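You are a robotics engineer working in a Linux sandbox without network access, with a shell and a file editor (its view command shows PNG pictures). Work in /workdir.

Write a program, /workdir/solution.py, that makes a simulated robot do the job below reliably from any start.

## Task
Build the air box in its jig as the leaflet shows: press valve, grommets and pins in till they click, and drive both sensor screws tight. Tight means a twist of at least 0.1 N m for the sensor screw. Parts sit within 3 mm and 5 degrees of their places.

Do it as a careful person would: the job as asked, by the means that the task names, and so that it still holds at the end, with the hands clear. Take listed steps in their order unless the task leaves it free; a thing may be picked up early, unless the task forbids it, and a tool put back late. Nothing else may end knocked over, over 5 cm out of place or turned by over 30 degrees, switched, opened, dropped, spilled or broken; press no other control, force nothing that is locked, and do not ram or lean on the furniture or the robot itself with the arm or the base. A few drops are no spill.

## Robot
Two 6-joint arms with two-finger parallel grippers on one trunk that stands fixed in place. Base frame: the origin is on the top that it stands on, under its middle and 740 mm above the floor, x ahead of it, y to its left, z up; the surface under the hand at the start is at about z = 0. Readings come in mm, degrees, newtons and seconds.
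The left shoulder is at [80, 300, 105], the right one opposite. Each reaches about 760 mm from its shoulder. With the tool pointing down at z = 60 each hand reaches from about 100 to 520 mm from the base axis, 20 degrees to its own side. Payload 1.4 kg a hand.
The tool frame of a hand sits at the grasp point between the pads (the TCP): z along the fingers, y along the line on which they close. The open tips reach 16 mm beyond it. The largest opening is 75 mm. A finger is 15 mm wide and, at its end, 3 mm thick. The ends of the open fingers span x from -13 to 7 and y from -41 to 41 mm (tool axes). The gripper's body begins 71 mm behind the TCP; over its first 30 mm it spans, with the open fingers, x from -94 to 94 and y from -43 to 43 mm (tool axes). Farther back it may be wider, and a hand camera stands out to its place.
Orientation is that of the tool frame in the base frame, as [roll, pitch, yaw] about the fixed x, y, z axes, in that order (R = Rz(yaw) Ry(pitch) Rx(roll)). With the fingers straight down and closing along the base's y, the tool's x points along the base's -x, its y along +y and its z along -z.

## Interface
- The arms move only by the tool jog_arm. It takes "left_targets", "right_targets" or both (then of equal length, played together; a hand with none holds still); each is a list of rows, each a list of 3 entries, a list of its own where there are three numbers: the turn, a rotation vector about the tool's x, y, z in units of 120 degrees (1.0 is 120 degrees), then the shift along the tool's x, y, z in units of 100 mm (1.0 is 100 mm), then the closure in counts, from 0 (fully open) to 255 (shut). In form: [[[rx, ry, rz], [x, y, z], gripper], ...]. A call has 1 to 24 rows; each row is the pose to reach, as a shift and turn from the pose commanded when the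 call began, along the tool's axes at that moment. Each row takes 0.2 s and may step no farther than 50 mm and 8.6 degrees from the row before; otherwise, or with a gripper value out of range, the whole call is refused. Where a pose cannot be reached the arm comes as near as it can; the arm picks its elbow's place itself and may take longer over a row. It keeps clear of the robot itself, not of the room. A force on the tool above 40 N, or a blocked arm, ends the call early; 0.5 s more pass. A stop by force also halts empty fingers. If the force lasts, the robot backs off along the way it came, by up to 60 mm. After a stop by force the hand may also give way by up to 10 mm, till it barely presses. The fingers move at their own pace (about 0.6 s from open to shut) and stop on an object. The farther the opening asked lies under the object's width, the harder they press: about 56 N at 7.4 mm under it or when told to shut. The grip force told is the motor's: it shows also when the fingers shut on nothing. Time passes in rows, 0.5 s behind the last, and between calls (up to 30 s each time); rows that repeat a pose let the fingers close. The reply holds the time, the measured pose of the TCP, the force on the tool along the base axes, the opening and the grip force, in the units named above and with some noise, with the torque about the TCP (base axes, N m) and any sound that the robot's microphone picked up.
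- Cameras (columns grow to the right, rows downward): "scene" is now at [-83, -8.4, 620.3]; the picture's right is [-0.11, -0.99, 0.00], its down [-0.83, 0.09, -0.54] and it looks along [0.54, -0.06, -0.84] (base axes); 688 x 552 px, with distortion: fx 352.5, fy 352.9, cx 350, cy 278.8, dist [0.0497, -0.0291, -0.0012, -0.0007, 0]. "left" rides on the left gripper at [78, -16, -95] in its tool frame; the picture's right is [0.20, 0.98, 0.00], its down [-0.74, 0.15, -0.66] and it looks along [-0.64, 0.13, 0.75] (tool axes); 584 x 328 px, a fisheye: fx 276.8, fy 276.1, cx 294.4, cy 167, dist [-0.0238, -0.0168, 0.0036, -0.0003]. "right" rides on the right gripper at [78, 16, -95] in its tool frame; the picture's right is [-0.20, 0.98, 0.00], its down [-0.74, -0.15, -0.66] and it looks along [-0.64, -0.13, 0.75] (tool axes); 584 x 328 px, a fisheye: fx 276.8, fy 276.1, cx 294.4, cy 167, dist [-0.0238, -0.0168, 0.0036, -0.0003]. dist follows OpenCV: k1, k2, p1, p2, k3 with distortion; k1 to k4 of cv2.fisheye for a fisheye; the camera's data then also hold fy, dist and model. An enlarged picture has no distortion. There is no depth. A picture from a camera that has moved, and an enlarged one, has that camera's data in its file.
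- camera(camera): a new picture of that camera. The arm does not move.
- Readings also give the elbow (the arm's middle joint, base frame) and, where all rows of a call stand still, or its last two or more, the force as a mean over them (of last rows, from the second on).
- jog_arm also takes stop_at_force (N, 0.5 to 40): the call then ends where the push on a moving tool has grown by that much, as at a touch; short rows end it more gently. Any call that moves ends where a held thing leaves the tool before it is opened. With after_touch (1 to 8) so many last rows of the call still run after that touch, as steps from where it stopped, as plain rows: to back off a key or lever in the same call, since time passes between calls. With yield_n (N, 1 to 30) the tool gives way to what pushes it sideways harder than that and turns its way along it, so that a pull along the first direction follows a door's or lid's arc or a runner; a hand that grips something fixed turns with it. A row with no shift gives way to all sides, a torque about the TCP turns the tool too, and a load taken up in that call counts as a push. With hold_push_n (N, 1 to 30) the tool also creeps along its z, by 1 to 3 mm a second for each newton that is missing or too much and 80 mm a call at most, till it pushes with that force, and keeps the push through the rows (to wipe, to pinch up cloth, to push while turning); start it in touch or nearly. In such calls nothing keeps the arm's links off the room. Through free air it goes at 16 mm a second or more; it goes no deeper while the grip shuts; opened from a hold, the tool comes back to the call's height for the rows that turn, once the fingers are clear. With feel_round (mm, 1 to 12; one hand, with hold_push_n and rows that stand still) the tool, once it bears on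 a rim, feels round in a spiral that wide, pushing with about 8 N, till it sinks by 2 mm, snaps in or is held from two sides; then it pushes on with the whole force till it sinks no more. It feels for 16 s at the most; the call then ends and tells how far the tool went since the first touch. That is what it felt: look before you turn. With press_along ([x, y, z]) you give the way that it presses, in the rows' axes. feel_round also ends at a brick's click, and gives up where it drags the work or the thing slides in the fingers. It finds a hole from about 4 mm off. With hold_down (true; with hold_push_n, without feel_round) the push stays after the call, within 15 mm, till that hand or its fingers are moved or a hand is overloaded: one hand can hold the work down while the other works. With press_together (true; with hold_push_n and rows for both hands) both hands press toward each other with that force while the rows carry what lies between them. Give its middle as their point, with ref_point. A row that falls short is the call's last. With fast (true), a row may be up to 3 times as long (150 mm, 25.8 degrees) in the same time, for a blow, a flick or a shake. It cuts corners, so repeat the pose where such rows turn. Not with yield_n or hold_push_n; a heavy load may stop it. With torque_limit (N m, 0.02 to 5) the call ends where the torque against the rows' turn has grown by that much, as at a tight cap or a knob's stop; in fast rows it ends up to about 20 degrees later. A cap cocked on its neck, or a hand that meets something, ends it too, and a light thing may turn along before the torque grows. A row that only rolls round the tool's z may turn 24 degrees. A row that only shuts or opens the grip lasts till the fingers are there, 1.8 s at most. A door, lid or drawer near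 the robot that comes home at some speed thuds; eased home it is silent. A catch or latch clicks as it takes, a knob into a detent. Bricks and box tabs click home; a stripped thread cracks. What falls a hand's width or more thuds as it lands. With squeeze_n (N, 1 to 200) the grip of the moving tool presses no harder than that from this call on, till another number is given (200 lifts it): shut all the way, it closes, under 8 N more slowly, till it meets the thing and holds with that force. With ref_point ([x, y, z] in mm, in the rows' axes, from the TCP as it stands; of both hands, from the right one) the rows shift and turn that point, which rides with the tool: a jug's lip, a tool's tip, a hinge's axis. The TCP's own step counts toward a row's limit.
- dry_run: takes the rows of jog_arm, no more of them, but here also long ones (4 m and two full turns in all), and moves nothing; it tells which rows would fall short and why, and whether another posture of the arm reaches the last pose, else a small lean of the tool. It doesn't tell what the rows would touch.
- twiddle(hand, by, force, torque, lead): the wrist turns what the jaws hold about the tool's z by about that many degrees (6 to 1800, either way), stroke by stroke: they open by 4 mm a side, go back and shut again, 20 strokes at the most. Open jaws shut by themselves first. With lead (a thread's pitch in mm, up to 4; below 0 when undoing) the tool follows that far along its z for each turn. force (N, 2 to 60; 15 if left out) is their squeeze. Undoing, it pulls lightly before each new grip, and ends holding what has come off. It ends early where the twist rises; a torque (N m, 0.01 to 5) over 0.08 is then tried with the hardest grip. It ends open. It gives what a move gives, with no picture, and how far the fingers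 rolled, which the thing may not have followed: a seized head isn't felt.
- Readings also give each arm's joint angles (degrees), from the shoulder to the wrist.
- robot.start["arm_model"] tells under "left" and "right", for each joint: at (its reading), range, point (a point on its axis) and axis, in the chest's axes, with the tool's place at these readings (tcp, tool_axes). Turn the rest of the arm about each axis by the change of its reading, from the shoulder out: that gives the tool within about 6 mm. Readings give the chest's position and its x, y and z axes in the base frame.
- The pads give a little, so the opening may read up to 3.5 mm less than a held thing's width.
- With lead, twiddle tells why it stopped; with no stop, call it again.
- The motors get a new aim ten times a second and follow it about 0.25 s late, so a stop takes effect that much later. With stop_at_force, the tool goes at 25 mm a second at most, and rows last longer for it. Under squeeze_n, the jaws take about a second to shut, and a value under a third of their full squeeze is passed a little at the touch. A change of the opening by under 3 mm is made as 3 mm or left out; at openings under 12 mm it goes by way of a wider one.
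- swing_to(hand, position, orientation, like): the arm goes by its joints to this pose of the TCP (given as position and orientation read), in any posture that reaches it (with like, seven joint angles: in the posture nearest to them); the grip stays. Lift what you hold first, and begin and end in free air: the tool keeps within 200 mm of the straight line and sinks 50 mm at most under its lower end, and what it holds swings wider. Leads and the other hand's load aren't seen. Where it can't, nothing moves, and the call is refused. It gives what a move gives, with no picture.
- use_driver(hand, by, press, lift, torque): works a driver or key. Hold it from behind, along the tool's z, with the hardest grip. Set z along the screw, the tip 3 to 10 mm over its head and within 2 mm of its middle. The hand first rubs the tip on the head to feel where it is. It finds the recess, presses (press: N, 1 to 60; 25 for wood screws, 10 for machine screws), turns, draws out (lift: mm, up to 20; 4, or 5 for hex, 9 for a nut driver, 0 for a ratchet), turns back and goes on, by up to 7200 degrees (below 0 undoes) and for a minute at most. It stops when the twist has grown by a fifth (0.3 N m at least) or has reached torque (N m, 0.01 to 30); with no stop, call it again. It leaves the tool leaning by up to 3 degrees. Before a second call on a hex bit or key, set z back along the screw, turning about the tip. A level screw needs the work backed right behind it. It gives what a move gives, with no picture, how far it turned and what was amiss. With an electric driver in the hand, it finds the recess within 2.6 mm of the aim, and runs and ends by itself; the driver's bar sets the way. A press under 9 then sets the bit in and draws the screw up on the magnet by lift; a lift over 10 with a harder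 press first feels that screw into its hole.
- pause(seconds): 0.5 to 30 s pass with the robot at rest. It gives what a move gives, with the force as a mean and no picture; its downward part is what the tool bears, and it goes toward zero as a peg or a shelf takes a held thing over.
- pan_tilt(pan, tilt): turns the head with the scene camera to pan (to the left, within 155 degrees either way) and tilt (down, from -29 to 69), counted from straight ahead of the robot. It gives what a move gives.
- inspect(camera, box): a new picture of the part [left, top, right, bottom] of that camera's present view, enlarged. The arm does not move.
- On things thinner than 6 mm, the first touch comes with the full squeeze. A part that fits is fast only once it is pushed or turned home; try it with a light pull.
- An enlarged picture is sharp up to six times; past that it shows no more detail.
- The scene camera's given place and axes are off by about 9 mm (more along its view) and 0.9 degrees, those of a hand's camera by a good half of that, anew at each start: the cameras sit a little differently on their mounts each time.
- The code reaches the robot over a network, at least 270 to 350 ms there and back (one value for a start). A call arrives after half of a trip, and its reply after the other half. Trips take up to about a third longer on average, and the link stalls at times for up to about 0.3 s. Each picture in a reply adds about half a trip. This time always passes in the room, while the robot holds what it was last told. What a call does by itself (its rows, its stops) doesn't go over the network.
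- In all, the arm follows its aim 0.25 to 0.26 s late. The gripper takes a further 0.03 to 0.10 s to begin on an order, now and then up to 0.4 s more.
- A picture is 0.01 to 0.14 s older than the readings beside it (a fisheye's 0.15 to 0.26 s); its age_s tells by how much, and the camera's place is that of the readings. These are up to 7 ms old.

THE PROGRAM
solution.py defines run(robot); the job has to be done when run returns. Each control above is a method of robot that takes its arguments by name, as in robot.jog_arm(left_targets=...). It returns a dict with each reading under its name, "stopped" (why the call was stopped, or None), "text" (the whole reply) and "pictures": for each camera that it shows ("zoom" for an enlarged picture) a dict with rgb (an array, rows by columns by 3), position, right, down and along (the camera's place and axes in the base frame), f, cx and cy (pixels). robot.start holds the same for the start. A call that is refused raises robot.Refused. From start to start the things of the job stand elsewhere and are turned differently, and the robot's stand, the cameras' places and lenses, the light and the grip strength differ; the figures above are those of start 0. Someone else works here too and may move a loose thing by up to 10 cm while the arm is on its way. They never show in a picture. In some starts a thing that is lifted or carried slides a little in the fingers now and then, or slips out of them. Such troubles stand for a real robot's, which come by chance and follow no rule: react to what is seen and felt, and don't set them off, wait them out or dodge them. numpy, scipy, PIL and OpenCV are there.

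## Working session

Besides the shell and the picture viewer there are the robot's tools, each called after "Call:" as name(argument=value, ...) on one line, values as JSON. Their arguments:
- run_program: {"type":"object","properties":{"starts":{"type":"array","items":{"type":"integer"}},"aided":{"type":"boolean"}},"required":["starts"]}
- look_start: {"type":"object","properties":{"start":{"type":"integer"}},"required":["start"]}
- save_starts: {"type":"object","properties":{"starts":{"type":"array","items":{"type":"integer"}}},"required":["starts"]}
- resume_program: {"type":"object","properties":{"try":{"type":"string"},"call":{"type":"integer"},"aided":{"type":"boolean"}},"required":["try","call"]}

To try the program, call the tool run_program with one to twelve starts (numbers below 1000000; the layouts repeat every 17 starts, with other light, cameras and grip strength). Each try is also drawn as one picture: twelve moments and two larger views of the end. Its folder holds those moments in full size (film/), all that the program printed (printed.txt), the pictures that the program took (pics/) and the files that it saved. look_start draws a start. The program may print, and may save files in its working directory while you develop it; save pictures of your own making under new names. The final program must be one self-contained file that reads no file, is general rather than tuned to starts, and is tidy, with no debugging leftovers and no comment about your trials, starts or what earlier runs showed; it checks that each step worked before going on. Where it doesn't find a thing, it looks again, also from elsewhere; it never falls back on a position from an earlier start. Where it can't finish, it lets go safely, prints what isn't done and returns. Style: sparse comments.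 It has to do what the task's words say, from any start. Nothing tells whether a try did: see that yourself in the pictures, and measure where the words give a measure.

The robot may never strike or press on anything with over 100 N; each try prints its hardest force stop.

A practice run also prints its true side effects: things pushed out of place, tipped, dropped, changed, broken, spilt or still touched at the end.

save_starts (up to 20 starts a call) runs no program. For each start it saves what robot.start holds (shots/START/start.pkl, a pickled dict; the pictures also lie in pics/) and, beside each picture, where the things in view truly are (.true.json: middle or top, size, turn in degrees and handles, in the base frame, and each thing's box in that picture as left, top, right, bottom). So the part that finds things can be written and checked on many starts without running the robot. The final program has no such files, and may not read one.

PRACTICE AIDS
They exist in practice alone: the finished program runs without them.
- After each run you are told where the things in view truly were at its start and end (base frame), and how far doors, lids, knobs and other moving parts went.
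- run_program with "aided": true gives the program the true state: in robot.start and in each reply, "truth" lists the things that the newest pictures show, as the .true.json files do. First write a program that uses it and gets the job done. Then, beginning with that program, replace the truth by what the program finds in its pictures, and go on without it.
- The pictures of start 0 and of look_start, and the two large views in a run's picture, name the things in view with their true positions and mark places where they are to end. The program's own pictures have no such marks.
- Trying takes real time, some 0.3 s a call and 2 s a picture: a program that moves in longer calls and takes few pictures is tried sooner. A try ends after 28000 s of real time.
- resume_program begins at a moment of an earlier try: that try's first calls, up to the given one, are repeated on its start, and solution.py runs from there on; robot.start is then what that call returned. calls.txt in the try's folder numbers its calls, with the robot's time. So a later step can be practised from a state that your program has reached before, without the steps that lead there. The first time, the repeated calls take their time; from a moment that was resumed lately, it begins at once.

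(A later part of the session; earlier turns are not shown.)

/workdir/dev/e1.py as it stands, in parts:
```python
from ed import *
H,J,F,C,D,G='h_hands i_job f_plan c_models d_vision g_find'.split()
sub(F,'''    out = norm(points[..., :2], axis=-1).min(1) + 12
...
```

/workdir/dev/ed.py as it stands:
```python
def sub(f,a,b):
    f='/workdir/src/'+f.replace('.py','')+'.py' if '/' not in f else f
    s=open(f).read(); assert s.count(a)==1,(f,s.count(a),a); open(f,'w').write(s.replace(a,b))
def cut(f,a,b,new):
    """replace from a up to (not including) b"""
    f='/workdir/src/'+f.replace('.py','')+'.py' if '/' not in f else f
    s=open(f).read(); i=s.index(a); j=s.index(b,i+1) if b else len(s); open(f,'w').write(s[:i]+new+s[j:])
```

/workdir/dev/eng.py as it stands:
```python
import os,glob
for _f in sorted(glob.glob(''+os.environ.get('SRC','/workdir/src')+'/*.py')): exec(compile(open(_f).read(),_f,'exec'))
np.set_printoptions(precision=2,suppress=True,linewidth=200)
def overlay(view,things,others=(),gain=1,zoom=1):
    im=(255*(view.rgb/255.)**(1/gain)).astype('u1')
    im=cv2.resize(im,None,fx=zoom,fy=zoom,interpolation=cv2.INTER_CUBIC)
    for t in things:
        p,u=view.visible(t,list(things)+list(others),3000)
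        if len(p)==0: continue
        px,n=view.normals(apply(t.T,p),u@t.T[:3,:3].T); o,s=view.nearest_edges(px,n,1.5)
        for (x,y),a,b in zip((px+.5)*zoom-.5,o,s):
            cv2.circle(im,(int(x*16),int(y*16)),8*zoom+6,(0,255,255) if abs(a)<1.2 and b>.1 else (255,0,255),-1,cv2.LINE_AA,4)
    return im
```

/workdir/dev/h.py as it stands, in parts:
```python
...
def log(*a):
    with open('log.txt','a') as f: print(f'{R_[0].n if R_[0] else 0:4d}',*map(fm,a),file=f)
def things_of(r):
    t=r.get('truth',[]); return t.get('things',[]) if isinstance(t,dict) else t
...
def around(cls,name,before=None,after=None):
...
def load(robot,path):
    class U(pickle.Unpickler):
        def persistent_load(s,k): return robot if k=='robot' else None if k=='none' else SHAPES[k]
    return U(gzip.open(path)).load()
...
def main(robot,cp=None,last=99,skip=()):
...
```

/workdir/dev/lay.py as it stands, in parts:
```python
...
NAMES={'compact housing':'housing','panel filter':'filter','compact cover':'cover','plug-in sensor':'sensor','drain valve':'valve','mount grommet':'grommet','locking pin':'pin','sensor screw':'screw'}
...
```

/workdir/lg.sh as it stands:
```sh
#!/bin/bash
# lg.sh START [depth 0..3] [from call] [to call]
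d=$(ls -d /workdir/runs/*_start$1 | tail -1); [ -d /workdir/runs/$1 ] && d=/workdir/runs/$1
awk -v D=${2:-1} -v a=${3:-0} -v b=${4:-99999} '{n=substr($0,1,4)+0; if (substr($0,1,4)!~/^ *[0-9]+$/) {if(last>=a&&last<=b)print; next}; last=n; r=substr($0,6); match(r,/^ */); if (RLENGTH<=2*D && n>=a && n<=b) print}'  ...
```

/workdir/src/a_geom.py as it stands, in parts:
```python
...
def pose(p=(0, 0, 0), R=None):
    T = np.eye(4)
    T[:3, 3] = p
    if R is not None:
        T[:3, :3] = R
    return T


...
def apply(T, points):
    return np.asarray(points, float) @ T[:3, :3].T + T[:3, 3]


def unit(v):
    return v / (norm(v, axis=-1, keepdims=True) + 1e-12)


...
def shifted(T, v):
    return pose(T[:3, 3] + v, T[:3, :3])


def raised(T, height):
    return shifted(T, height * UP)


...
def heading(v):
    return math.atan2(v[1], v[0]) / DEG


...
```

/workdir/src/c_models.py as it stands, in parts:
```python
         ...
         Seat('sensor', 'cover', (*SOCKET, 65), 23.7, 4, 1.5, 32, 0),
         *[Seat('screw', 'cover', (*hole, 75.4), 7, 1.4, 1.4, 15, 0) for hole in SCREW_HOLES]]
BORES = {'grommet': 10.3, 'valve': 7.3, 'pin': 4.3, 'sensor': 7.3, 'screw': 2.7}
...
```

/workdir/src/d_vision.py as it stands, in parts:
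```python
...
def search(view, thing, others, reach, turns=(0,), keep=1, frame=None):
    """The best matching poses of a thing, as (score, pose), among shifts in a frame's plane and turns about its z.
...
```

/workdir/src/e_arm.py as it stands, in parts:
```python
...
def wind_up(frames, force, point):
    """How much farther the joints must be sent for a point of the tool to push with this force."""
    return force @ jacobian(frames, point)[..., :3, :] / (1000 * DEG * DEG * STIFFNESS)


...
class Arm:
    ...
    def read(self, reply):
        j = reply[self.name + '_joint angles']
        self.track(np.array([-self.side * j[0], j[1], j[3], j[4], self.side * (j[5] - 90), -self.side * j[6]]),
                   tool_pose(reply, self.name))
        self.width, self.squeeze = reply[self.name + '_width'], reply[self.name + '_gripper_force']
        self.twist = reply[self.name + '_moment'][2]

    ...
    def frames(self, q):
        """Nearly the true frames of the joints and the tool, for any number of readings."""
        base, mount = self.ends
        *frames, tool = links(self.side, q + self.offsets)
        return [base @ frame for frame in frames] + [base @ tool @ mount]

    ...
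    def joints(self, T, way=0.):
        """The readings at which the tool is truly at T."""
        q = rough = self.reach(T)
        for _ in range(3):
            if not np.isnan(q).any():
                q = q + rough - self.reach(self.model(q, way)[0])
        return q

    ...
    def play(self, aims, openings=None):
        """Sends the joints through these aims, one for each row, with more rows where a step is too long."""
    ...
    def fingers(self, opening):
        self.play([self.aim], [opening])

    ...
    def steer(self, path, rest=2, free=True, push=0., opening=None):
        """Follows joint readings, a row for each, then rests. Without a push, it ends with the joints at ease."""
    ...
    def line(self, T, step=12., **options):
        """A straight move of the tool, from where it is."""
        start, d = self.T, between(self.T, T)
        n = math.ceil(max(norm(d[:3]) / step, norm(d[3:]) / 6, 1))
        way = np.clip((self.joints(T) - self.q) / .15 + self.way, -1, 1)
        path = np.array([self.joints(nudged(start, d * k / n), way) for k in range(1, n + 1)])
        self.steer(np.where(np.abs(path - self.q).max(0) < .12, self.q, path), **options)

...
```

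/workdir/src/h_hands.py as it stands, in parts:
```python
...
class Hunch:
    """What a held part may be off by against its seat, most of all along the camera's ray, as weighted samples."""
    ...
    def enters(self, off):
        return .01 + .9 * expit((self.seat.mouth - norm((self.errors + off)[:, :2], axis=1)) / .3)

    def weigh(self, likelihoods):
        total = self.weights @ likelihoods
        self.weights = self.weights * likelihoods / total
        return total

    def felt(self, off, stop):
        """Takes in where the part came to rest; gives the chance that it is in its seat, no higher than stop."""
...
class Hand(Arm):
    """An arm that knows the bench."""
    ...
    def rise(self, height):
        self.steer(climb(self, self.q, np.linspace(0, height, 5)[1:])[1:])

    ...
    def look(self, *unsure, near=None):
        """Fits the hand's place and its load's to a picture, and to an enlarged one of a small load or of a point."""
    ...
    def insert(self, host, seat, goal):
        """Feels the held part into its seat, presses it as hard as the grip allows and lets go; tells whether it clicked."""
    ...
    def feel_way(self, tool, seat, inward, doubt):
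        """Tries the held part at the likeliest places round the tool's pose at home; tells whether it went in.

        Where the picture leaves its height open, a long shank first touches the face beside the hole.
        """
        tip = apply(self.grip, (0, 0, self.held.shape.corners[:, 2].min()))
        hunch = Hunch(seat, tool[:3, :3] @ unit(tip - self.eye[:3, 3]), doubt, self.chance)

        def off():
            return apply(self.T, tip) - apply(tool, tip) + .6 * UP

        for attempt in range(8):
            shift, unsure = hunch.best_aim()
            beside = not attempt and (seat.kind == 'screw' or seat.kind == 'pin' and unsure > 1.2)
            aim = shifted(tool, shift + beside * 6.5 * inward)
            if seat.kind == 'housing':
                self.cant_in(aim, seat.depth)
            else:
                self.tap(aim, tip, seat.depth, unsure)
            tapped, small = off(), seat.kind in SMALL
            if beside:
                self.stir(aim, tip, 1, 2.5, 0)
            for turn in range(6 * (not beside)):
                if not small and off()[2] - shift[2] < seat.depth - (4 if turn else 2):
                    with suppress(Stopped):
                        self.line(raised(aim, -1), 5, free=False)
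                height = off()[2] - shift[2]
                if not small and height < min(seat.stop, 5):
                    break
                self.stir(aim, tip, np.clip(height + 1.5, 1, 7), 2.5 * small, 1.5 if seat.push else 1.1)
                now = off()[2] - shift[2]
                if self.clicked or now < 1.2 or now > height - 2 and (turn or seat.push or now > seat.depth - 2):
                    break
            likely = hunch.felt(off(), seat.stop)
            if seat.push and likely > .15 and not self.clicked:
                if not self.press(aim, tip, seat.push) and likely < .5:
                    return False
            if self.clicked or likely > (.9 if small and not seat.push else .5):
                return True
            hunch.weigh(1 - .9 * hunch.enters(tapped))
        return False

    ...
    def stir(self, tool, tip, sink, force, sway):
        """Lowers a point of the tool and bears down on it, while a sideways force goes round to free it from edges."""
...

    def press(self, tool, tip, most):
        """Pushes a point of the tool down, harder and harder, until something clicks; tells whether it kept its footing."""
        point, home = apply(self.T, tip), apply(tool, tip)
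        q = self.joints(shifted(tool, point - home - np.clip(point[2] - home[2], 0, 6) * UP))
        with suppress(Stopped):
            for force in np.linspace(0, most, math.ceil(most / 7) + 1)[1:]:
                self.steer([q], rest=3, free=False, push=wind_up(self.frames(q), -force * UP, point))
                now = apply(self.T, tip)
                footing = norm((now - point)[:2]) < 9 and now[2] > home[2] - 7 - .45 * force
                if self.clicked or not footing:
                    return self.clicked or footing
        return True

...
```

View /workdir/pics/m.png

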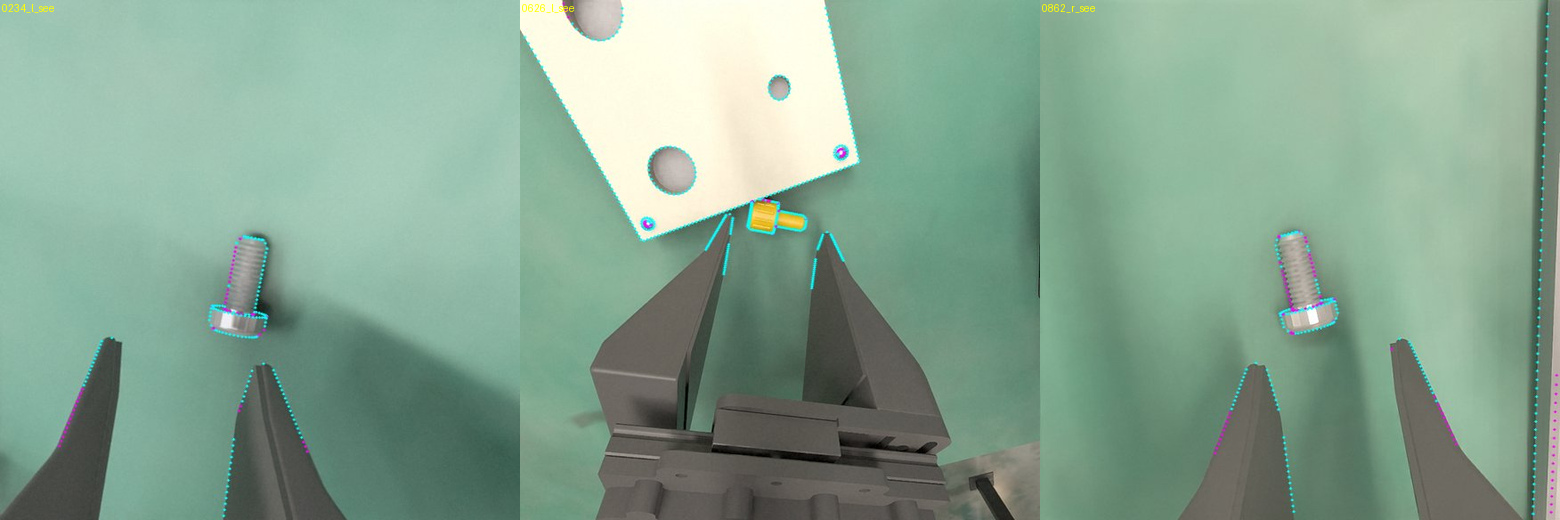

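```bash
cd /workdir/dev; cat > _e.py <<'EOF'
from ed import *
sub('h_hands','''    def press(self, tool, tip, most):''','''    def rock(self, tool, tip):
        """Bears down on a point of the tool and rocks about it, to free a shank that sits askew between the fingers."""
        point = apply(self.T, tip)
        start = shifted(tool, point - apply(tool, tip) - 1.5 * UP) @ pose(tip)
        path = [self.joints(start @ pose(R=ry(5.5 * math.sin(k * math.pi / 8))) @ pose(-tip)) for k in range(1, 17)]
        with suppress(Stopped):
            self.steer(path, rest=1, free=False, push=wind_up(self.frames(self.q), -3 * UP, point))

    def press(self, tool, tip, most):''')
sub('c_models',"""(*hole, 75.4), 7, 1.4, 1.4, 15, 0)""","""(*hole, 75.4), 7.9, 1, 1.4, 16, 0)""")
sub('h_hands','''            likely = hunch.felt(off(), seat.stop)
''','''            if screw and not beside and 0 < off()[2] - shift[2] < 4.5:
                self.rock(aim, tip)
            likely = hunch.felt(off(), seat.stop)
''')
sub('h_hands','''            beside = not attempt and (seat.kind == 'screw' or seat.kind == 'pin' and unsure > 1.2)''','''            beside = not attempt and (screw or seat.kind == 'pin' and unsure > 1.2)''')
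sub('h_hands','''        hunch = Hunch(seat, tool[:3, :3] @ unit(tip - self.eye[:3, 3]), doubt, self.chance)
''','''        hunch = Hunch(seat, tool[:3, :3] @ unit(tip - self.eye[:3, 3]), doubt, self.chance)
        small, screw = seat.kind in SMALL, seat.kind == 'screw'
''')
sub('h_hands','''tapped, small = off(), seat.kind in SMALL''','''tapped = off()''')
sub('h_hands','''likely > (.9 if small and not seat.push else .5)''','''likely > (.95 if screw else .9 if small and not seat.push else .5)''')
EOF
python _e.py
cat > x1.py <<'EOF'
from h import *
import h as H
def true(robot,s):
    c=[t for t in things_of(robot.last) if NAMES.get(t['name'])=='screw']
    if not c: return ''
    t=min(c,key=lambda t:norm(np.array(t['centre'])-s.T[:3,3])); return f"{t['centre']} tilt {t['tilt']}"
def go(robot,cp,tilts):
    orig=Hand.feel_way
    def feel(s,tool,seat,inward,doubt):
        R=R_[0]
        r=orig(s,tool,seat,inward,doubt); log('FIRST',r,true(R,s))
        tip=apply(s.grip,(0,0,-14))
        for d in tilts:
            s.line(raised(s.T,15),4,free=False); log('OUT',true(R,s),'w',s.width)
            if not r: s.look()
            t=tool@pose(tip)@pose(R=ry(d))@pose(-tip)
            r=orig(s,t,seat,inward,doubt); log('TRIAL',d,r,true(R,s))
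        for d in (4,-4,6,-6,4):
            s.line(raised(s.T,15),4,free=False)
            t=tool@pose(tip)@pose(R=ry(d))@pose(-tip)
            s.tap(t,tip,seat.depth,.5); s.stir(t,tip,4,2.5,1.1); log('CAUGHT?',d,true(R,s))
            c=[u for u in things_of(R.last) if NAMES.get(u['name'])=='screw']
            z=min(c,key=lambda u:norm(np.array(u['centre'])-s.T[:3,3]))['centre'][2]
            if 146<z<149:
                for k in range(3): s.play([s.q+s.lag(0)]); log('  ease',true(R,s),s.T[:3,3])
                s.fingers(s.width+7); log('  open',true(R,s),s.T[:3,3],s.width)
                s.play([s.aim]*3); log('  wait',true(R,s),s.T[:3,3],s.width)
                for k in range(6): s.rise(4); log('  rise',true(R,s),s.T[:3,3])
                break
        raise KeyboardInterrupt
    Hand.feel_way=feel
    def now(s,r,x,tool,tip): log('    rock',apply(s.T,tip)-apply(tool,tip),true(R_[0],s))
    around(Hand,'rock',None,now)
    main(robot,cp,14)
EOF
cat > ../solution.py <<'EOF'
import sys
sys.path.insert(0,'/workdir/dev')
import x1
def run(robot):
    x1.go(robot,'/workdir/runs/038_start183/cp/14.pkl',(4,-4,6,-6,3,-3,5,-5))
EOF
cat ../mk.sh; python -c "import x1"
```

```text
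#!/bin/bash
# mk.sh [RUN STEP [LAST]] : writes the dev solution.py; prints the call to resume at
cd /workdir
if [ -n "$1" ] && [ "$1" != - ]; then d=$(ls -d runs/$(printf %03d $((10#$1)))_*); cp="'/workdir/$d/cp/$2.pkl'"; echo $d; grep "STEP $2 " $d/log.txt; else cp=None; fi
cat > solution.py <<F
import os, sys
os.environ['OPENBLAS_NUM_THREADS'] = os.environ['OMP_NUM_THREADS'] = '1'
sys.path.insert(0, '/workdir/dev')
import h
def run(robot):
    h.main(robot, $cp, ${3:-99})
F
```

```bash
cd /workdir; sed -i "1s/.*/import os, sys\nos.environ['OPENBLAS_NUM_THREADS'] = os.environ['OMP_NUM_THREADS'] = '1'/" solution.py; cat solution.py
```

```text
import os, sys
os.environ['OPENBLAS_NUM_THREADS'] = os.environ['OMP_NUM_THREADS'] = '1'
sys.path.insert(0,'/workdir/dev')
import x1
def run(robot):
    x1.go(robot,'/workdir/runs/038_start183/cp/14.pkl',(4,-4,6,-6,3,-3,5,-5))
```

Call:
resume_program(try="038_start183", call=705, aided=true)

```text
start 183: the program ran to its end; ended at 2330 s after 356 calls; force stops 0; side effects: ab screw is still touched; picture: runs/039_start183/film.png
truly, at the start (base frame, mm): compact housing middle [482.0, 195.0, 35.0], turned -90.0 degrees; panel filter middle [517.0, -162.0, 29.0], turned 82.0 degrees; compact cover middle [526.0, -473.0, 39.0], turned -169.0 degrees; plug-in sensor middle [165.0, -127.0, 24.0], turned -71.0 degrees; drain valve middle [388.0, 261.0, 9.0], turned -101.0 degrees; mount grommet middle [151.0, 185.0, 11.0], turned 99.0 degrees; mount grommet middle [163.0, -44.0, 11.0], turned 39.0 degrees; mount grommet middle [332.0, -169.0, 23.0], turned -129.0 degrees; locking pin middle [255.0, 373.0, 8.0], turned -13.0 degrees; locking pin middle [335.0, -36.0, 20.0], turned -48.0 degrees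; locking pin middle [203.0, 119.0, 8.0], turned 93.0 degrees; locking pin middle [257.0, 8.0, 20.0], turned -144.0 degrees; sensor screw middle [248.0, -234.0, 16.0], turned 68.0 degrees; sensor screw middle [419.0, -323.0, 4.0], turned -136.0 degrees; stubby screwdriver middle [296.0, -455.0, 66.0], turned -87.0 degrees; notebook middle [700.0, 400.0, 7.0], turned -81.0 degrees
truly, at the end (base frame, mm): compact housing middle [338.0, -100.0, 47.0], turned -90.0 degrees; panel filter middle [336.0, -100.0, 66.0], turned 90.0 degrees; compact cover middle [337.0, -100.0, 115.0], turned -90.0 degrees; plug-in sensor middle [331.0, -72.0, 140.0], turned -86.0 degrees; drain valve middle [321.0, -60.0, 26.0], turned 50.0 degrees; mount grommet middle [298.0, -224.0, 67.0], turned 41.0 degrees; mount grommet middle [336.0, 24.0, 67.0], turned 70.0 degrees; mount grommet middle [374.0, -224.0, 67.0], turned -55.0 degrees; locking pin middle [416.0, -40.0, 87.0], turned 115.0 degrees; locking pin middle [416.0, -160.0, 87.0], turned -127.0 degrees; locking pin middle [256.0, -160.0, 87.0], turned 120.0 degrees; locking pin middle [256.0, -40.0, 87.0], turned -165.0 degrees; sensor screw middle [337.0, -96.0, 153.0], turned -64.0 degrees; sensor screw middle [337.0, -47.0, 145.0], turned 120.0 degrees; stubby screwdriver middle [296.0, -455.0, 66.0], turned -87.0 degrees; leaflet middle [727.0, -61.0, 133.0], turned -86.0 degrees
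```

```bash
cd /workdir; CW=130 ./lg.sh 039_start183 2 730 | grep -v -E "grip|plan" | head -170
```

```text
 733 feel_way 1 ray [-0.1 -0.0 -1.0] lean 36
 736 tap [1.2 5.4 5.7] [2.1 1.1 -0.1] T-e [0.2 1.0 2.4] tilt 3/2
 737 stir [9.9 4.4 2.5] [-1.0 -2.5 -0.5] T-e [0.1 0.6 2.6] tilt 3/3
 737 felt [16.5 4.4 3.1] P 0.01 err [0.1 0.1 1.8]
 743 tap [0.6 5.5 7.0] [1.4 0.9 -0.0] T-e [0.4 -0.0 2.7] tilt 2/2
 744 stir [5.5 8.2 6.3] [0.9 -2.3 0.2] T-e [0.1 1.1 3.4] tilt 3/2
 744 felt [5.4 8.2 5.3] P 0.00 err [0.2 0.1 2.3]
 750 tap [0.1 5.4 7.6] [1.7 0.3 0.5] T-e [0.3 0.1 2.8] tilt 2/2
 751 stir [4.4 8.9 6.8] [1.0 -2.5 0.1] T-e [0.4 0.5 3.5] tilt 3/3
 751 felt [4.1 8.9 5.2] P 0.00 err [0.2 0.1 2.6]
 757 tap [0.7 5.1 8.1] [1.6 0.1 0.4] T-e [0.8 -0.7 2.6] tilt 1/2
 758 stir [4.9 8.4 7.5] [1.0 -2.1 -0.1] T-e [-0.1 -0.0 3.2] tilt 3/2
 758 felt [4.5 8.4 5.6] P 0.00 err [0.2 0.0 2.6]
 764 tap [0.5 3.5 8.1] [0.8 0.1 0.0] T-e [2.0 -1.2 2.6] tilt 1/1
 765 stir [1.9 2.4 7.6] [0.2 -1.5 -0.2] T-e [0.8 -0.2 3.1] tilt 2/1
 765 felt [1.6 2.4 5.6] P 0.00 err [0.3 0.1 2.5]
 771 tap [-0.0 3.7 8.1] [1.6 -1.3 2.2] T-e [1.7 -1.3 2.5] tilt 2/2
 772 stir [1.3 2.5 7.7] [0.2 -1.6 -0.0] T-e [0.4 -0.3 2.9] tilt 3/1
 772 felt [1.0 2.5 5.8] P 0.00 err [0.3 0.1 2.4]
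 778 tap [1.5 2.1 4.3] [0.5 -1.4 2.1] T-e [1.2 0.2 2.2] tilt 2/1
 779 stir [2.1 1.9 3.7] [0.1 -1.9 0.1] T-e [0.6 0.3 2.8] tilt 3/2
 780 stir [1.7 3.2 2.6] [2.0 1.0 -0.3] T-e [1.6 -1.7 4.0] tilt 0/2
 781 rock [2.1 1.9 2.9] [337.0, -92.0, 149.0] tilt 2
 781 felt [1.8 1.9 1.2] P 0.00 err [0.3 0.2 2.4]
 786 tap [0.8 2.1 4.4] [-0.3 0.2 0.1] T-e [0.6 0.1 2.2] tilt 4/0
 787 stir [1.7 2.5 3.6] [0.9 -0.7 -0.3] T-e [-0.2 -1.2 2.9] tilt 3/1
 788 stir [2.3 3.0 2.6] [0.8 -0.2 0.2] T-e [0.2 -0.6 3.9] tilt 5/1
 789 rock [1.6 3.9 2.7] [337.0, -91.0, 149.0] tilt 5
 789 felt [1.3 3.8 0.9] P 0.00 err [0.3 0.2 2.4]
 789 FIRST False [337.0, -91.0, 149.0] tilt 5
 790 OUT [339.0, -91.0, 163.0] tilt 5 w 9.30
 797 tap [-0.5 4.6 6.0] [1.4 1.5 0.2] T-e [0.8 0.2 2.2] tilt 2/6
 798 stir [-0.5 4.3 5.3] [0.1 -0.1 0.1] T-e [1.1 0.2 2.9] tilt 3/4
 798 felt [6.1 4.4 5.8] P 0.00 err [0.1 -0.1 1.2]
 804 tap [0.4 2.7 3.2] [0.5 3.6 -2.1] T-e [1.3 -0.0 2.2] tilt 4/6
 805 stir [0.8 2.1 2.2] [0.0 -1.0 -0.1] T-e [0.6 0.5 3.1] tilt 3/4
 806 stir [0.4 3.6 2.6] [1.9 1.0 -0.4] T-e [1.7 -0.7 3.8] tilt 1/6
 807 rock [1.0 2.3 2.3] [336.0, -92.0, 149.0] tilt 3
 807 felt [0.9 2.3 1.7] P 0.12 err [0.1 -0.1 1.3]
 809 tap [-0.2 1.5 2.6] [0.2 1.7 -0.1] T-e [0.2 0.2 2.0] tilt 4/5
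 810 stir [-0.3 1.8 1.9] [0.1 -0.8 -0.1] T-e [0.7 -0.1 2.7] tilt 4/4
 811 stir [-0.8 3.5 2.6] [1.8 1.1 -0.3] T-e [0.9 -1.6 4.0] tilt 2/6
 812 rock [0.1 1.5 1.5] [335.0, -93.0, 148.0] tilt 2
 812 felt [0.0 1.5 0.7] P 0.57 err [-0.0 -0.3 0.6]
 815 tap [0.5 2.1 3.1] [0.3 3.3 -2.2] T-e [0.9 -1.5 1.8] tilt 3/6
 816 stir [0.5 2.1 1.9] [0.2 -1.2 0.0] T-e [1.6 -0.6 2.9] tilt 2/4
 817 stir [0.8 3.6 1.7] [1.7 1.1 -0.6] T-e [0.9 -1.8 3.2] tilt 3/6
 818 rock [1.1 3.1 1.8] [337.0, -92.0, 149.0] tilt 2
 818 felt [1.3 3.2 1.7] P 0.12 err [-0.0 -0.1 1.3]
 821 tap [0.5 3.2 3.6] [1.0 2.9 -1.3] T-e [1.3 -1.2 2.0] tilt 3/6
 822 stir [1.5 3.8 2.4] [0.4 -1.2 0.1] T-e [0.9 -0.9 3.2] tilt 2/4
 823 stir [1.3 4.5 1.7] [1.3 1.0 -0.5] T-e [1.7 -2.5 3.9] tilt 1/5
 824 rock [0.9 5.0 2.0] [337.0, -91.0, 149.0] tilt 2
 824 felt [0.8 4.8 1.2] P 0.02 err [0.2 0.1 3.0]
 827 tap [0.0 3.2 4.0] [0.8 3.4 -2.0] T-e [1.8 -3.1 2.4] tilt 5/6
 828 stir [0.3 2.7 2.8] [0.1 -1.0 -0.1] T-e [1.2 -1.7 2.5] tilt 5/4
 829 stir [-0.3 4.3 3.4] [2.2 1.5 -0.5] T-e [1.4 -3.0 4.0] tilt 2/7
 830 rock [0.9 2.6 2.5] [336.0, -93.0, 149.0] tilt 3
 830 felt [0.7 2.2 0.9] P 0.05 err [0.3 -0.2 4.8]
 832 tap [-0.4 2.9 5.6] [1.0 1.9 -0.2] T-e [0.8 -1.7 2.6] tilt 3/6
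 833 stir [0.5 2.6 4.6] [0.2 -1.0 -0.3] T-e [1.3 -1.6 2.6] tilt 2/4
 834 stir [-0.4 3.6 4.7] [1.8 1.5 -0.4] T-e [1.8 -2.3 4.6] tilt 4/6
 834 felt [-1.0 3.2 1.2] P 0.00 err [0.4 -0.2 6.0]
 838 tap [-0.5 3.3 7.7] [1.0 1.6 -0.6] T-e [1.4 -3.0 2.5] tilt 2/5
 839 stir [0.3 2.5 6.4] [-0.1 -1.8 -0.1] T-e [1.1 -2.4 2.8] tilt 2/4
 839 felt [-0.7 2.0 1.0] P 0.00 err [0.4 -0.2 6.3]
 839 TRIAL 4 False [335.0, -94.0, 148.0] tilt 2
 840 OUT [333.0, -94.0, 164.0] tilt 2 w 9.30
 846 tap [0.5 0.8 5.7] [-0.1 1.6 -2.4] T-e [1.9 0.3 2.1] tilt 7/4
 847 stir [1.4 0.6 5.2] [-0.0 -0.2 0.1] T-e [1.2 0.5 2.6] tilt 7/4
 847 felt [7.9 0.7 5.8] P 0.00 err [0.1 0.1 1.2]
 850 tap [0.8 1.0 3.0] [0.4 -0.8 2.4] T-e [1.5 0.2 2.0] tilt 7/4
 851 stir [1.3 0.6 2.1] [0.3 -0.6 -0.1] T-e [0.9 0.7 3.0] tilt 7/4
 852 stir [1.6 1.1 1.5] [0.9 -0.3 0.2] T-e [1.5 0.2 3.6] tilt 7/3
 853 rock [2.2 0.8 2.6] [338.0, -92.0, 149.0] tilt 7
 853 felt [2.1 0.7 2.0] P 0.16 err [0.0 0.1 1.1]
 857 tap [0.4 0.7 2.6] [-0.2 1.5 0.0] T-e [0.8 0.8 1.8] tilt 8/4
 858 stir [1.0 -0.2 -1.5] [-0.1 -0.4 -0.1] T-e [0.5 1.7 2.9] tilt 6/4
 858 felt [0.6 -0.6 -2.4] P 0.98 err [-0.0 0.5 1.8]
 858 TRIAL -4 True [336.0, -93.0, 145.0] tilt 6
 859 OUT [336.0, -94.0, 162.0] tilt 3 w 9.30
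 862 tap [0.7 0.2 5.6] [0.6 -1.2 1.8] T-e [1.8 -0.4 2.7] tilt 13/7
 863 stir [1.1 0.1 5.0] [0.0 -0.5 -0.0] T-e [1.3 -0.5 3.2] tilt 13/6
 863 felt [7.6 0.2 5.6] P 0.00 err [0.2 -0.1 1.3]
 867 tap [0.4 0.1 4.5] [0.3 -1.2 1.2] T-e [0.9 0.6 3.0] tilt 13/6
 868 stir [1.5 0.4 3.5] [0.7 -0.7 -0.5] T-e [0.7 0.3 4.1] tilt 14/7
 869 stir [1.1 1.3 3.6] [0.6 -0.7 -0.1] T-e [1.1 0.4 4.0] tilt 14/7
 870 rock [0.4 1.4 3.4] [337.0, -94.0, 150.0] tilt 5
 870 felt [0.1 1.5 2.5] P 0.21 err [0.2 0.0 1.1]
 875 tap [0.7 0.4 3.7] [-0.4 1.7 -0.6] T-e [1.4 -0.4 2.9] tilt 6/6
 876 stir [0.4 1.7 3.6] [0.6 -0.4 -0.0] T-e [2.0 -1.5 4.0] tilt 5/7
 877 stir [0.9 1.6 2.9] [0.5 -0.0 -0.4] T-e [1.5 -0.4 4.7] tilt 5/7
 878 rock [0.9 1.2 3.2] [336.0, -95.0, 150.0] tilt 5
 878 felt [0.3 0.9 2.4] P 0.40 err [0.3 -0.1 0.7]
 880 tap [-0.7 1.1 8.0] [0.2 0.7 -0.2] T-e [1.7 -1.7 2.7] tilt 5/7
 881 stir [-0.5 0.8 7.0] [0.3 -0.9 -0.2] T-e [1.8 -0.4 3.7] tilt 5/7
 881 felt [-1.8 0.2 5.0] P 0.01 err [0.4 0.2 2.4]
 886 tap [0.2 1.4 7.8] [0.8 0.9 -0.1] T-e [1.6 -1.1 3.1] tilt 5/7
 887 stir [0.6 1.8 6.8] [0.8 -0.5 -0.3] T-e [1.4 -0.6 4.1] tilt 5/7
 887 felt [0.5 0.4 4.7] P 0.01 err [0.3 0.4 3.0]
 890 tap [0.2 1.7 8.2] [0.7 1.4 -0.5] T-e [2.2 -1.1 3.0] tilt 5/7
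 891 stir [0.6 1.3 5.0] [0.3 -0.9 0.1] T-e [1.2 -0.8 4.2] tilt 6/7
 892 stir [1.3 1.4 5.0] [1.0 -0.2 -0.5] T-e [1.4 -0.8 4.2] tilt 5/7
 892 felt [0.5 -0.3 2.5] P 0.02 err [0.6 0.4 3.5]
 895 tap [-0.4 2.1 9.1] [0.6 1.4 -0.8] T-e [1.1 -1.0 2.6] tilt 5/7
 896 stir [-0.6 2.5 8.1] [0.8 -1.0 0.1] T-e [1.7 -0.4 3.6] tilt 6/7
 896 felt [-2.8 1.2 5.1] P 0.00 err [0.4 0.3 3.3]
 899 tap [-0.1 1.7 8.3] [0.7 1.1 -0.3] T-e [1.6 -1.0 3.0] tilt 5/7
 900 stir [0.0 2.0 7.2] [0.7 -0.3 -0.3] T-e [1.6 -0.4 4.2] tilt 6/7
 900 felt [-0.8 0.2 4.5] P 0.00 err [0.2 0.2 3.4]
 900 TRIAL 6 False [336.0, -96.0, 153.0] tilt 6
 901 OUT [335.0, -96.0, 166.0] tilt 6 w 9.30
 907 tap [0.3 -0.2 5.3] [-0.5 1.4 -1.2] T-e [3.3 -3.4 2.7] tilt 19/6
 908 stir [0.2 -0.2 4.5] [0.4 0.5 -0.3] T-e [3.6 -3.3 3.4] tilt 18/5
 908 felt [6.6 -0.1 5.1] P 0.00 err [0.1 0.1 1.5]
 912 tap [0.1 1.1 5.4] [0.3 -0.2 0.3] T-e [2.4 -2.3 3.0] tilt 18/5
 913 stir [0.9 0.4 1.4] [0.1 -0.8 -0.4] T-e [2.7 -2.6 4.1] tilt 19/6
 914 stir [-0.5 2.0 -1.9] [1.3 0.7 -0.1] T-e [2.8 -3.1 3.3] tilt 18/4
 914 felt [-0.6 1.8 -2.8] P 0.93 err [0.3 -0.7 2.2]
 917 tap [0.2 0.4 3.0] [0.1 1.1 0.3] T-e [2.4 -2.3 3.1] tilt 20/6
 918 stir [-0.2 0.8 -1.4] [-0.1 -0.4 -0.2] T-e [3.1 -2.7 3.5] tilt 20/6
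 918 felt [-0.7 1.3 -3.0] P 0.98 err [0.6 -0.9 2.3]
 918 TRIAL -6 True [337.0, -94.0, 145.0] tilt 20
 919 OUT [336.0, -94.0, 160.0] tilt 20 w 9.30
 922 tap [0.2 0.7 5.5] [0.0 1.2 -1.1] T-e [3.3 -3.8 2.5] tilt 11/4
 923 stir [0.9 0.1 5.2] [-0.2 -0.2 -0.1] T-e [2.8 -3.3 2.8] tilt 11/3
 923 felt [7.3 0.2 5.7] P 0.00 err [0.1 -0.1 1.3]
 926 tap [0.3 1.0 6.1] [0.3 -0.2 0.6] T-e [2.1 -3.1 3.2] tilt 11/4
 927 stir [1.3 0.6 1.9] [-0.2 -1.1 -0.2] T-e [2.2 -2.8 3.4] tilt 12/3
 928 stir [1.3 1.4 1.7] [1.1 -0.1 0.2] T-e [2.0 -2.4 3.7] tilt 10/4
 929 rock [1.2 1.1 1.3] [337.0, -94.0, 148.0] tilt 9
 929 felt [1.0 1.3 0.5] P 0.51 err [-0.0 -0.3 0.9]
 932 tap [0.5 0.2 5.8] [0.2 -1.3 1.7] T-e [2.8 -3.0 3.1] tilt 10/3
 933 stir [-1.3 0.7 1.1] [0.2 0.1 0.1] T-e [2.3 -2.6 3.8] tilt 10/3
 934 stir [-1.0 0.3 0.6] [0.2 -0.2 -0.1] T-e [2.1 -2.1 4.4] tilt 9/3
 935 rock [-0.1 1.4 0.8] [336.0, -94.0, 148.0] tilt 9
 935 felt [-0.1 1.3 0.4] P 0.71 err [-0.1 -0.3 0.4]
 938 tap [0.6 -0.3 3.4] [-0.0 0.8 0.0] T-e [1.4 -2.4 2.6] tilt 10/4
 939 stir [2.0 -0.8 0.5] [-0.0 -0.9 -0.0] T-e [1.4 -1.9 3.5] tilt 10/3
 940 rock [0.7 -0.3 -0.0] [337.0, -96.0, 149.0] tilt 9
 940 felt [0.7 0.3 0.6] P 0.84 err [-0.2 -0.5 -0.2]
 942 tap [0.6 0.5 3.8] [0.1 1.0 0.1] T-e [1.2 -2.2 2.6] tilt 10/4
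 943 stir [2.3 -0.5 0.2] [-0.1 -0.8 -0.1] T-e [1.8 -2.3 3.2] tilt 11/3
 944 rock [1.5 0.3 0.0] [338.0, -96.0, 149.0] tilt 10
 944 felt [1.7 1.0 1.2] P 0.73 err [-0.4 -0.7 -0.0]
 947 tap [0.3 -0.3 2.0] [0.1 -0.2 2.0] T-e [1.1 -2.4 2.1] tilt 10/3
 948 stir [1.8 -0.3 -0.2] [0.1 -0.4 -0.3] T-e [1.6 -2.4 3.3] tilt 11/3
 949 rock [1.4 0.4 -0.3] [339.0, -95.0, 149.0] tilt 10
 949 felt [2.1 1.1 1.2] P 0.55 err [-0.1 -0.4 1.8]
 952 tap [-0.4 3.2 7.2] [1.2 2.0 -0.7] T-e [2.4 -3.0 2.8] tilt 9/5
 953 stir [0.6 2.5 5.5] [-0.0 -1.5 -0.1] T-e [2.0 -2.5 3.4] tilt 11/3
 953 felt [-0.6 1.4 0.1] P 0.18 err [1.5 0.2 5.5]
 956 tap [0.0 2.2 8.1] [1.1 -0.1 1.0] T-e [2.4 -3.0 2.8] tilt 10/4
 957 stir [1.4 2.2 6.7] [0.2 -0.9 -0.3] T-e [2.2 -2.1 3.2] tilt 11/3
 957 felt [0.1 1.1 0.4] P 0.13 err [1.8 0.4 6.1]
 957 TRIAL 3 False [337.0, -95.0, 148.0] tilt 11
 958 OUT [337.0, -96.0, 163.0] tilt 11 w 9.30
 962 tap [0.6 0.4 4.9] [0.3 0.9 -0.2] T-e [3.1 -3.3 3.2] tilt 16/3
 963 stir [0.3 0.4 4.1] [0.1 -0.3 0.2] T-e [3.6 -3.4 4.0] tilt 16/3
 963 felt [6.7 0.4 4.7] P 0.00 err [0.1 0.1 1.6]
 965 tap [-0.0 1.6 3.0] [0.3 1.7 0.2] T-e [2.2 -3.5 2.7] tilt 16/3
 966 stir [-0.3 1.9 0.7] [0.1 -0.6 0.1] T-e [2.8 -3.9 4.0] tilt 17/3
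 967 stir [-0.2 2.7 -1.9] [0.7 0.5 -0.2] T-e [2.5 -3.6 3.6] tilt 16/2
 967 felt [-0.4 2.8 -2.9] P 0.76 err [0.3 -0.9 2.7]
 969 tap [-0.4 0.9 6.5] [0.2 0.3 -0.0] T-e [3.1 -3.3 3.4] tilt 16/3
 970 stir [1.1 0.9 2.8] [-0.1 -0.9 -0.1] T-e [2.8 -3.4 4.1] tilt 16/3
 971 stir [0.6 2.5 -0.8] [1.5 0.9 0.1] T-e [3.0 -3.7 3.6] tilt 14/2
 971 felt [0.1 3.0 -3.0] P 0.84 err [0.1 -1.8 2.7]
 974 tap [0.6 -0.0 3.5] [-0.3 0.2 1.0] T-e [2.2 -2.7 3.2] tilt 17/3
 975 stir [-0.5 -0.4 -0.9] [0.4 0.5 -0.2] T-e [2.2 -3.2 3.6] tilt 16/3ls: cannot access '/workdir/runs/*_start039_start183': No such file or directory
```

```bash
cd /workdir; CW=140 ./lg.sh 039_start183 3 705 766 2>/dev/null | grep -v locate; sed -n 733,745p runs/039_start183/calls.txt; cd dev; python - <<'EOF'
from h import *
for r,n in (('039_start183',733),('038_start183',733)):
    d=pickle.load(open(f'/workdir/runs/{r}/st/{n:04d}.pkl','rb')); print(d['arm']['q'].round(1),d['arm']['grip'][:3,3].round(1))
EOF
```

```text
 705 STEP 14 fit the screw robot 0s real 1289s cpu 1s mem 121
 705 plan screw [114.0 -628.8 4.6] 0.9s 5.98 r35
 709 pick right screw k 42 at [114.0 -628.8 4.6] tilt 78
 714 see screw [-1.8 -0.6 0.1 0.0 -0.1 -5.5] sup 0.66 T-e [1.2 0.4 -0.7] tilt 78/78
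 714 way_in lean 43 aside 0.00 spare 10.00
 716 settle 0.73
 719 settle 3.13
 721 settle 3.12
 722 shut 9.30
 725 grip [-0.1 -0.2 -0.4 -0.0 0.0 -0.0] sup 0.81 w 9.30 T-e [1.1 1.4 -0.9] tilt 79/80
 725 insert screw tilt 0
 730 grip [0.0 -0.0 0.1 0.0 -0.0 0.0] sup 0.99 w 9.30 T-e [-1.3 -0.2 1.9] tilt 1/1
 733 grip [0.0 0.0 -0.1 -0.0 0.0 -0.0] sup 1.00 w 9.30 T-e [-0.6 0.5 1.4] tilt 1/1
 733 feel_way 1 ray [-0.1 -0.0 -1.0] lean 36
 735 settle 0.19
 736 tap [1.2 5.4 5.7] [2.1 1.1 -0.1] T-e [0.2 1.0 2.4] tilt 3/2
 737 stir [9.9 4.4 2.5] [-1.0 -2.5 -0.5] T-e [0.1 0.6 2.6] tilt 3/3
 737 felt [16.5 4.4 3.1] P 0.01 err [0.1 0.1 1.8]
 742 settle 0.41
 743 tap [0.6 5.5 7.0] [1.4 0.9 -0.0] T-e [0.4 -0.0 2.7] tilt 2/2
 744 stir [5.5 8.2 6.3] [0.9 -2.3 0.2] T-e [0.1 1.1 3.4] tilt 3/2
 744 felt [5.4 8.2 5.3] P 0.00 err [0.2 0.1 2.3]
 749 settle 0.38
 750 tap [0.1 5.4 7.6] [1.7 0.3 0.5] T-e [0.3 0.1 2.8] tilt 2/2
 751 stir [4.4 8.9 6.8] [1.0 -2.5 0.1] T-e [0.4 0.5 3.5] tilt 3/3
 751 felt [4.1 8.9 5.2] P 0.00 err [0.2 0.1 2.6]
 756 settle 0.59
 757 tap [0.7 5.1 8.1] [1.6 0.1 0.4] T-e [0.8 -0.7 2.6] tilt 1/2
 758 stir [4.9 8.4 7.5] [1.0 -2.1 -0.1] T-e [-0.1 -0.0 3.2] tilt 3/2
 758 felt [4.5 8.4 5.6] P 0.00 err [0.2 0.0 2.6]
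 763 settle 1.12
 764 tap [0.5 3.5 8.1] [0.8 0.1 0.0] T-e [2.0 -1.2 2.6] tilt 1/1
 765 stir [1.9 2.4 7.6] [0.2 -1.5 -0.2] T-e [0.8 -0.2 3.1] tilt 2/1
 765 felt [1.6 2.4 5.6] P 0.00 err [0.3 0.1 2.5]
733 1521.8 s inspect
734 1524.5 s jog_arm
735 1526.1 s jog_arm
736 1528.3 s jog_arm
737 1531.6 s jog_arm
738 1534.2 s jog_arm
739 1536.3 s jog_arm
740 1538.3 s jog_arm
741 1539.9 s jog_arm
742 1541.5 s jog_arm
743 1543.7 s jog_arm
744 1547.0 s jog_arm
745 1549.1 s jog_arm
[12.   8.4 97.3 73.5 36.4 94.4] [ 0.1 -0.2 16.3]
[12.5  8.3 97.4 73.2 35.2 94.8] [ 2.5  0.2 12.7]
```

```bash
cd /workdir; CW=130 ./lg.sh 039_start183 2 975 2>/dev/null | grep -E "TRIAL|OUT|CAUGHT|ease|open|wait|rise|rock|CRASH|!!" | head -60; ls -la --time-style=full-iso runs/039_start183/{log.txt,cp,film.png} | cut -c30-
```

```text
 975 TRIAL -3 True [337.0, -94.0, 145.0] tilt 16
 976 OUT [337.0, -94.0, 161.0] tilt 16 w 9.30
 986 rock [1.0 0.5 2.8] [337.0, -96.0, 150.0] tilt 8
 992 rock [3.6 1.4 1.3] [340.0, -95.0, 150.0] tilt 8
1019 TRIAL 5 False [334.0, -94.0, 153.0] tilt 9
1020 OUT [335.0, -94.0, 169.0] tilt 9 w 9.30
1034 TRIAL -5 True [337.0, -93.0, 145.0] tilt 20
1039 CAUGHT? 4 [340.0, -97.0, 153.0] tilt 11
1045 CAUGHT? -4 [338.0, -94.0, 149.0] tilt 19
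1050 CAUGHT? 6 [338.0, -96.0, 153.0] tilt 9
1056 CAUGHT? -6 [338.0, -94.0, 152.0] tilt 21
1061 CAUGHT? 4 [337.0, -96.0, 153.0] tilt 11
1061 CRASH Traceback (most recent call last):
654 1970-01-01 00:00:00.000000000 +0000 runs/039_start183/film.png
341 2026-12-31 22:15:51.239163026 +0000 runs/039_start183/log.txt



096 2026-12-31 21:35:58.787018121 +0000 .
096 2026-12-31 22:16:56.319107942 +0000 ..
823 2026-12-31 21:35:58.859018124 +0000 14.pkl
```

```bash
cd /workdir/dev; cat > _t.py <<'EOF'
from h import *
import re
for r in [f'038_start{s}' for s in (172,173,175,176,178,179,181,185,183,186)]+['039_start183']:
    L=open(f'/workdir/runs/{r}/log.txt').read().splitlines(); on=False
    for i,l in enumerate(L):
        if 'insert ' in l: on='screw' in l
        if on and re.search(r'feel_way \d',l):
            n=int(l.split()[0])
            try: d=pickle.load(open(f'/workdir/runs/{r}/st/{n:04d}.pkl','rb'))
            except Exception: continue
            j=next(k for k in range(i+1,len(L)) if 'feel_way ->' in L[k]); felts=sum('felt' in x for x in L[i:j])
            T={k:T for k,T,c,f in d['things']}; tt={NAMES.get(t['name']):t for t in d['truth']}
            rel=inv(T['cover'])@T['sensor']; held=d['things'][d['held']][1]; p=apply(inv(T['cover']),held[:3,3]); hole=min(SCREW_HOLES,key=lambda h:abs(h[0]-p[0]))
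            e=apply(rel,(hole[0]+32,0,0))[:2]-hole
            print(r[-3:],n,'hole',hole[0],'felts',felts,L[j].split()[-2],'true dyaw',tt['sensor']['yaw']-tt['cover']['yaw'],'est',round(heading(rel[:3,0]),1),'flange hole off',e.round(1),'grip',d['arm']['grip'][:3,3].round(1),'q',d['arm']['q'].round(0),l.split()[-1])
            if r[:3]=='039': break
EOF
python _t.py
```

```text
172 629 hole -53 felts 2 True true dyaw 0.0 est 0.1 flange hole off [0.5 0.3] grip [ 2.   0.2 15.8] q [ 58.  -1. 109.  70. -42. -95.] 40
172 667 hole -5 felts 2 True true dyaw 0.0 est 0.0 flange hole off [ 0.5 -0.2] grip [ 2.4 -0.1 15.7] q [  7. -28. 125.  39.  28. -29.] 51
173 579 hole -53 felts 2 True true dyaw 0.0 est -0.1 flange hole off [0.6 0.3] grip [ 2.8  0.2 14.7] q [ 42.  -4. 110.  77. -36. -83.] 35
173 616 hole -5 felts 2 True true dyaw 1.0 est 1.6 flange hole off [0.6 0. ] grip [ 1.5  0.1 15.2] q [-17. -25. 121.  50.  37. -41.] 49
175 673 hole -53 felts 8 False true dyaw 0.0 est 0.4 flange hole off [-0.1 -0.1] grip [-0.1  0.1 14. ] q [ 32.   7. 117.  82. -60. -63.] 62
175 719 hole -53 felts 2 True true dyaw -4.0 est -3.3 flange hole off [-0.3  1.3] grip [-0.  -0.  14.1] q [ 31.   8. 117.  81. -59. -65.] 62
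175 759 hole -5 felts 7 True true dyaw 2.0 est -1.9 flange hole off [-0.5 -0.7] grip [ 1.7  0.  13.1] q [-47. -44. 150.   6.  51. -26.] 76
176 643 hole -53 felts 2 True true dyaw 0.0 est -0.0 flange hole off [0.4 0.6] grip [ 1.8 -0.1 14.5] q [ 26. -10. 117.  72. -41. -88.] 40
176 679 hole -5 felts 3 True true dyaw 0.0 est -0.5 flange hole off [-0.1 -0.3] grip [ 3.1  0.1 12.4] q [-49. -47. 154.  -2.  53. -17.] 79
178 777 hole -53 felts 4 True true dyaw 0.0 est 0.1 flange hole off [0.4 0.2] grip [ 0.9 -0.1 14.3] q [ -6.   6. 105.  69. -49. -89.] 45
178 833 hole -5 felts 2 True true dyaw 0.0 est -0.0 flange hole off [0.3 0. ] grip [ 4.7  0.2 15.8] q [ 46.  -6. 117.   6.  20. -12.] 57
179 782 hole -53 felts 3 True true dyaw -1.0 est -0.6 flange hole off [ 0.2 -0. ] grip [ 2.3  0.2 14.1] q [-56.   2. 104.  20. -16.  11.] 56
179 834 hole -5 felts 2 True true dyaw 0.0 est 0.1 flange hole off [-0.3  0. ] grip [ 4.2 -0.1 13.7] q [  7. -12. 114.  75.  29.  99.] 30
181 834 hole -53 felts 2 True true dyaw 0.0 est 0.1 flange hole off [-0.3  0.1] grip [ 1.6  0.1 14.6] q [-56.   6.  98.  27. -13.  11.] 49
181 1017 hole -5 felts 2 True true dyaw 0.0 est 0.2 flange hole off [0.4 0.2] grip [ 2.2 -0.1 15.8] q [ 27. -25. 117.  51.  18. -22.] 41
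185 751 hole -53 felts 3 True true dyaw 1.0 est 0.7 flange hole off [ 0.4 -0.2] grip [ 0.9  0.  14.5] q [ -31.   19.   87.   61.  -40. -111.] 41
185 802 hole -5 felts 2 True true dyaw -1.0 est -0.8 flange hole off [ 0.3 -1.2] grip [ 3.9 -0.  15.5] q [ 24. -19. 122.  28.  31. -22.] 55
183 692 hole -53 felts 2 True true dyaw 0.0 est 0.3 flange hole off [-0.2  0.2] grip [ 1.6  0.  14.7] q [-43.   5. 100.  32. -25.  21.] 50
183 733 hole -5 felts 2 True true dyaw 0.0 est 0.3 flange hole off [-0.4  0. ] grip [ 2.5  0.2 12.7] q [13.  8. 97. 73. 35. 95.] 35
186 691 hole -53 felts 3 True true dyaw -1.0 est -0.6 flange hole off [0.6 0.5] grip [ 0.2  0.  15. ] q [-55.  33.  55.  56. -12.  14.] 38
186 740 hole -5 felts 5 True true dyaw 0.0 est 0.1 flange hole off [-0.   0.7] grip [-0.  -0.3 11.7] q [ 44. -47. 153.   1. -42.  15.] 75Traceback (most recent call last):
  File "/workdir/dev/_t.py", line 11, in <module>
    j=next(k for k in range(i+1,len(L)) if 'feel_way ->' in L[k]); felts=sum('felt' in x for x in L[i:j])
StopIteration
```

```bash
cd /workdir/dev; cat > _e.py <<'EOF'
from ed import *
cut('h_hands','    def rock(self','    def press(self','')
sub('h_hands','''            if screw and not beside and 0 < off()[2] - shift[2] < 4.5:
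                self.rock(aim, tip)
''','')
sub('h_hands','''hunch.weigh(1 - .9 * hunch.enters(tapped))''','''hunch.weigh(1 - .9 * np.maximum(hunch.enters(tapped), hunch.enters(shift) * (not beside)))''')
sub('h_hands','''np.clip(height + 1.5, 1, 7)''','''np.clip(height + 1.5, 1, 4 if screw else 7)''')
EOF
python _e.py; cat > _t.py <<'EOF'
from eng import *
seat=[s for s in SEATS if s.kind=='screw'][0]
for stop in (1,.6):
 for ray,z0,lat in (((0,0,-1),7.5,.3),((0,0,-1),10,1.3),((0,0,-1),5.7,.5),((1,0,0),7.3,1.2),((1,0,0),6.4,1.5),((.7,0,-.7),8,2.5)):
  out=[]
  for drop in (5.9,6.5,7,7.3,7.6,8,8.5,9.3):
    h=Hunch(seat,np.array(ray,float),1,np.random.default_rng(0)); h.felt(np.array([7.5,0,z0]),stop)
    out.append(h.felt(np.array([0,lat,z0-drop]),stop))
  print(stop,ray,z0,lat,np.round(out,3))
EOF
python _t.py
```

```text
1 (0, 0, -1) 7.5 0.3 [0.81 0.9  0.94 0.96 0.97 0.98 0.99 0.99]
1 (0, 0, -1) 10 1.3 [0.48 0.67 0.8  0.85 0.89 0.93 0.96 0.98]
1 (0, 0, -1) 5.7 0.5 [0.87 0.93 0.96 0.97 0.98 0.98 0.99 0.99]
1 (1, 0, 0) 7.3 1.2 [0.51 0.72 0.84 0.89 0.93 0.96 0.98 0.99]
1 (1, 0, 0) 6.4 1.5 [0.64 0.8  0.89 0.92 0.95 0.97 0.98 0.98]
1 (0.7, 0, -0.7) 8 2.5 [0.17 0.32 0.47 0.57 0.67 0.77 0.86 0.94]
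0.6 (0, 0, -1) 7.5 0.3 [0.76 0.86 0.92 0.94 0.96 0.97 0.98 0.99]
0.6 (0, 0, -1) 10 1.3 [0.38 0.59 0.73 0.8  0.85 0.91 0.94 0.98]
0.6 (0, 0, -1) 5.7 0.5 [0.84 0.9  0.94 0.96 0.97 0.98 0.99 0.99]
0.6 (1, 0, 0) 7.3 1.2 [0.4  0.63 0.78 0.84 0.89 0.94 0.97 0.98]
0.6 (1, 0, 0) 6.4 1.5 [0.55 0.74 0.84 0.89 0.92 0.95 0.97 0.98]
0.6 (0.7, 0, -0.7) 8 2.5 [0.12 0.24 0.39 0.48 0.58 0.7  0.81 0.92]
```

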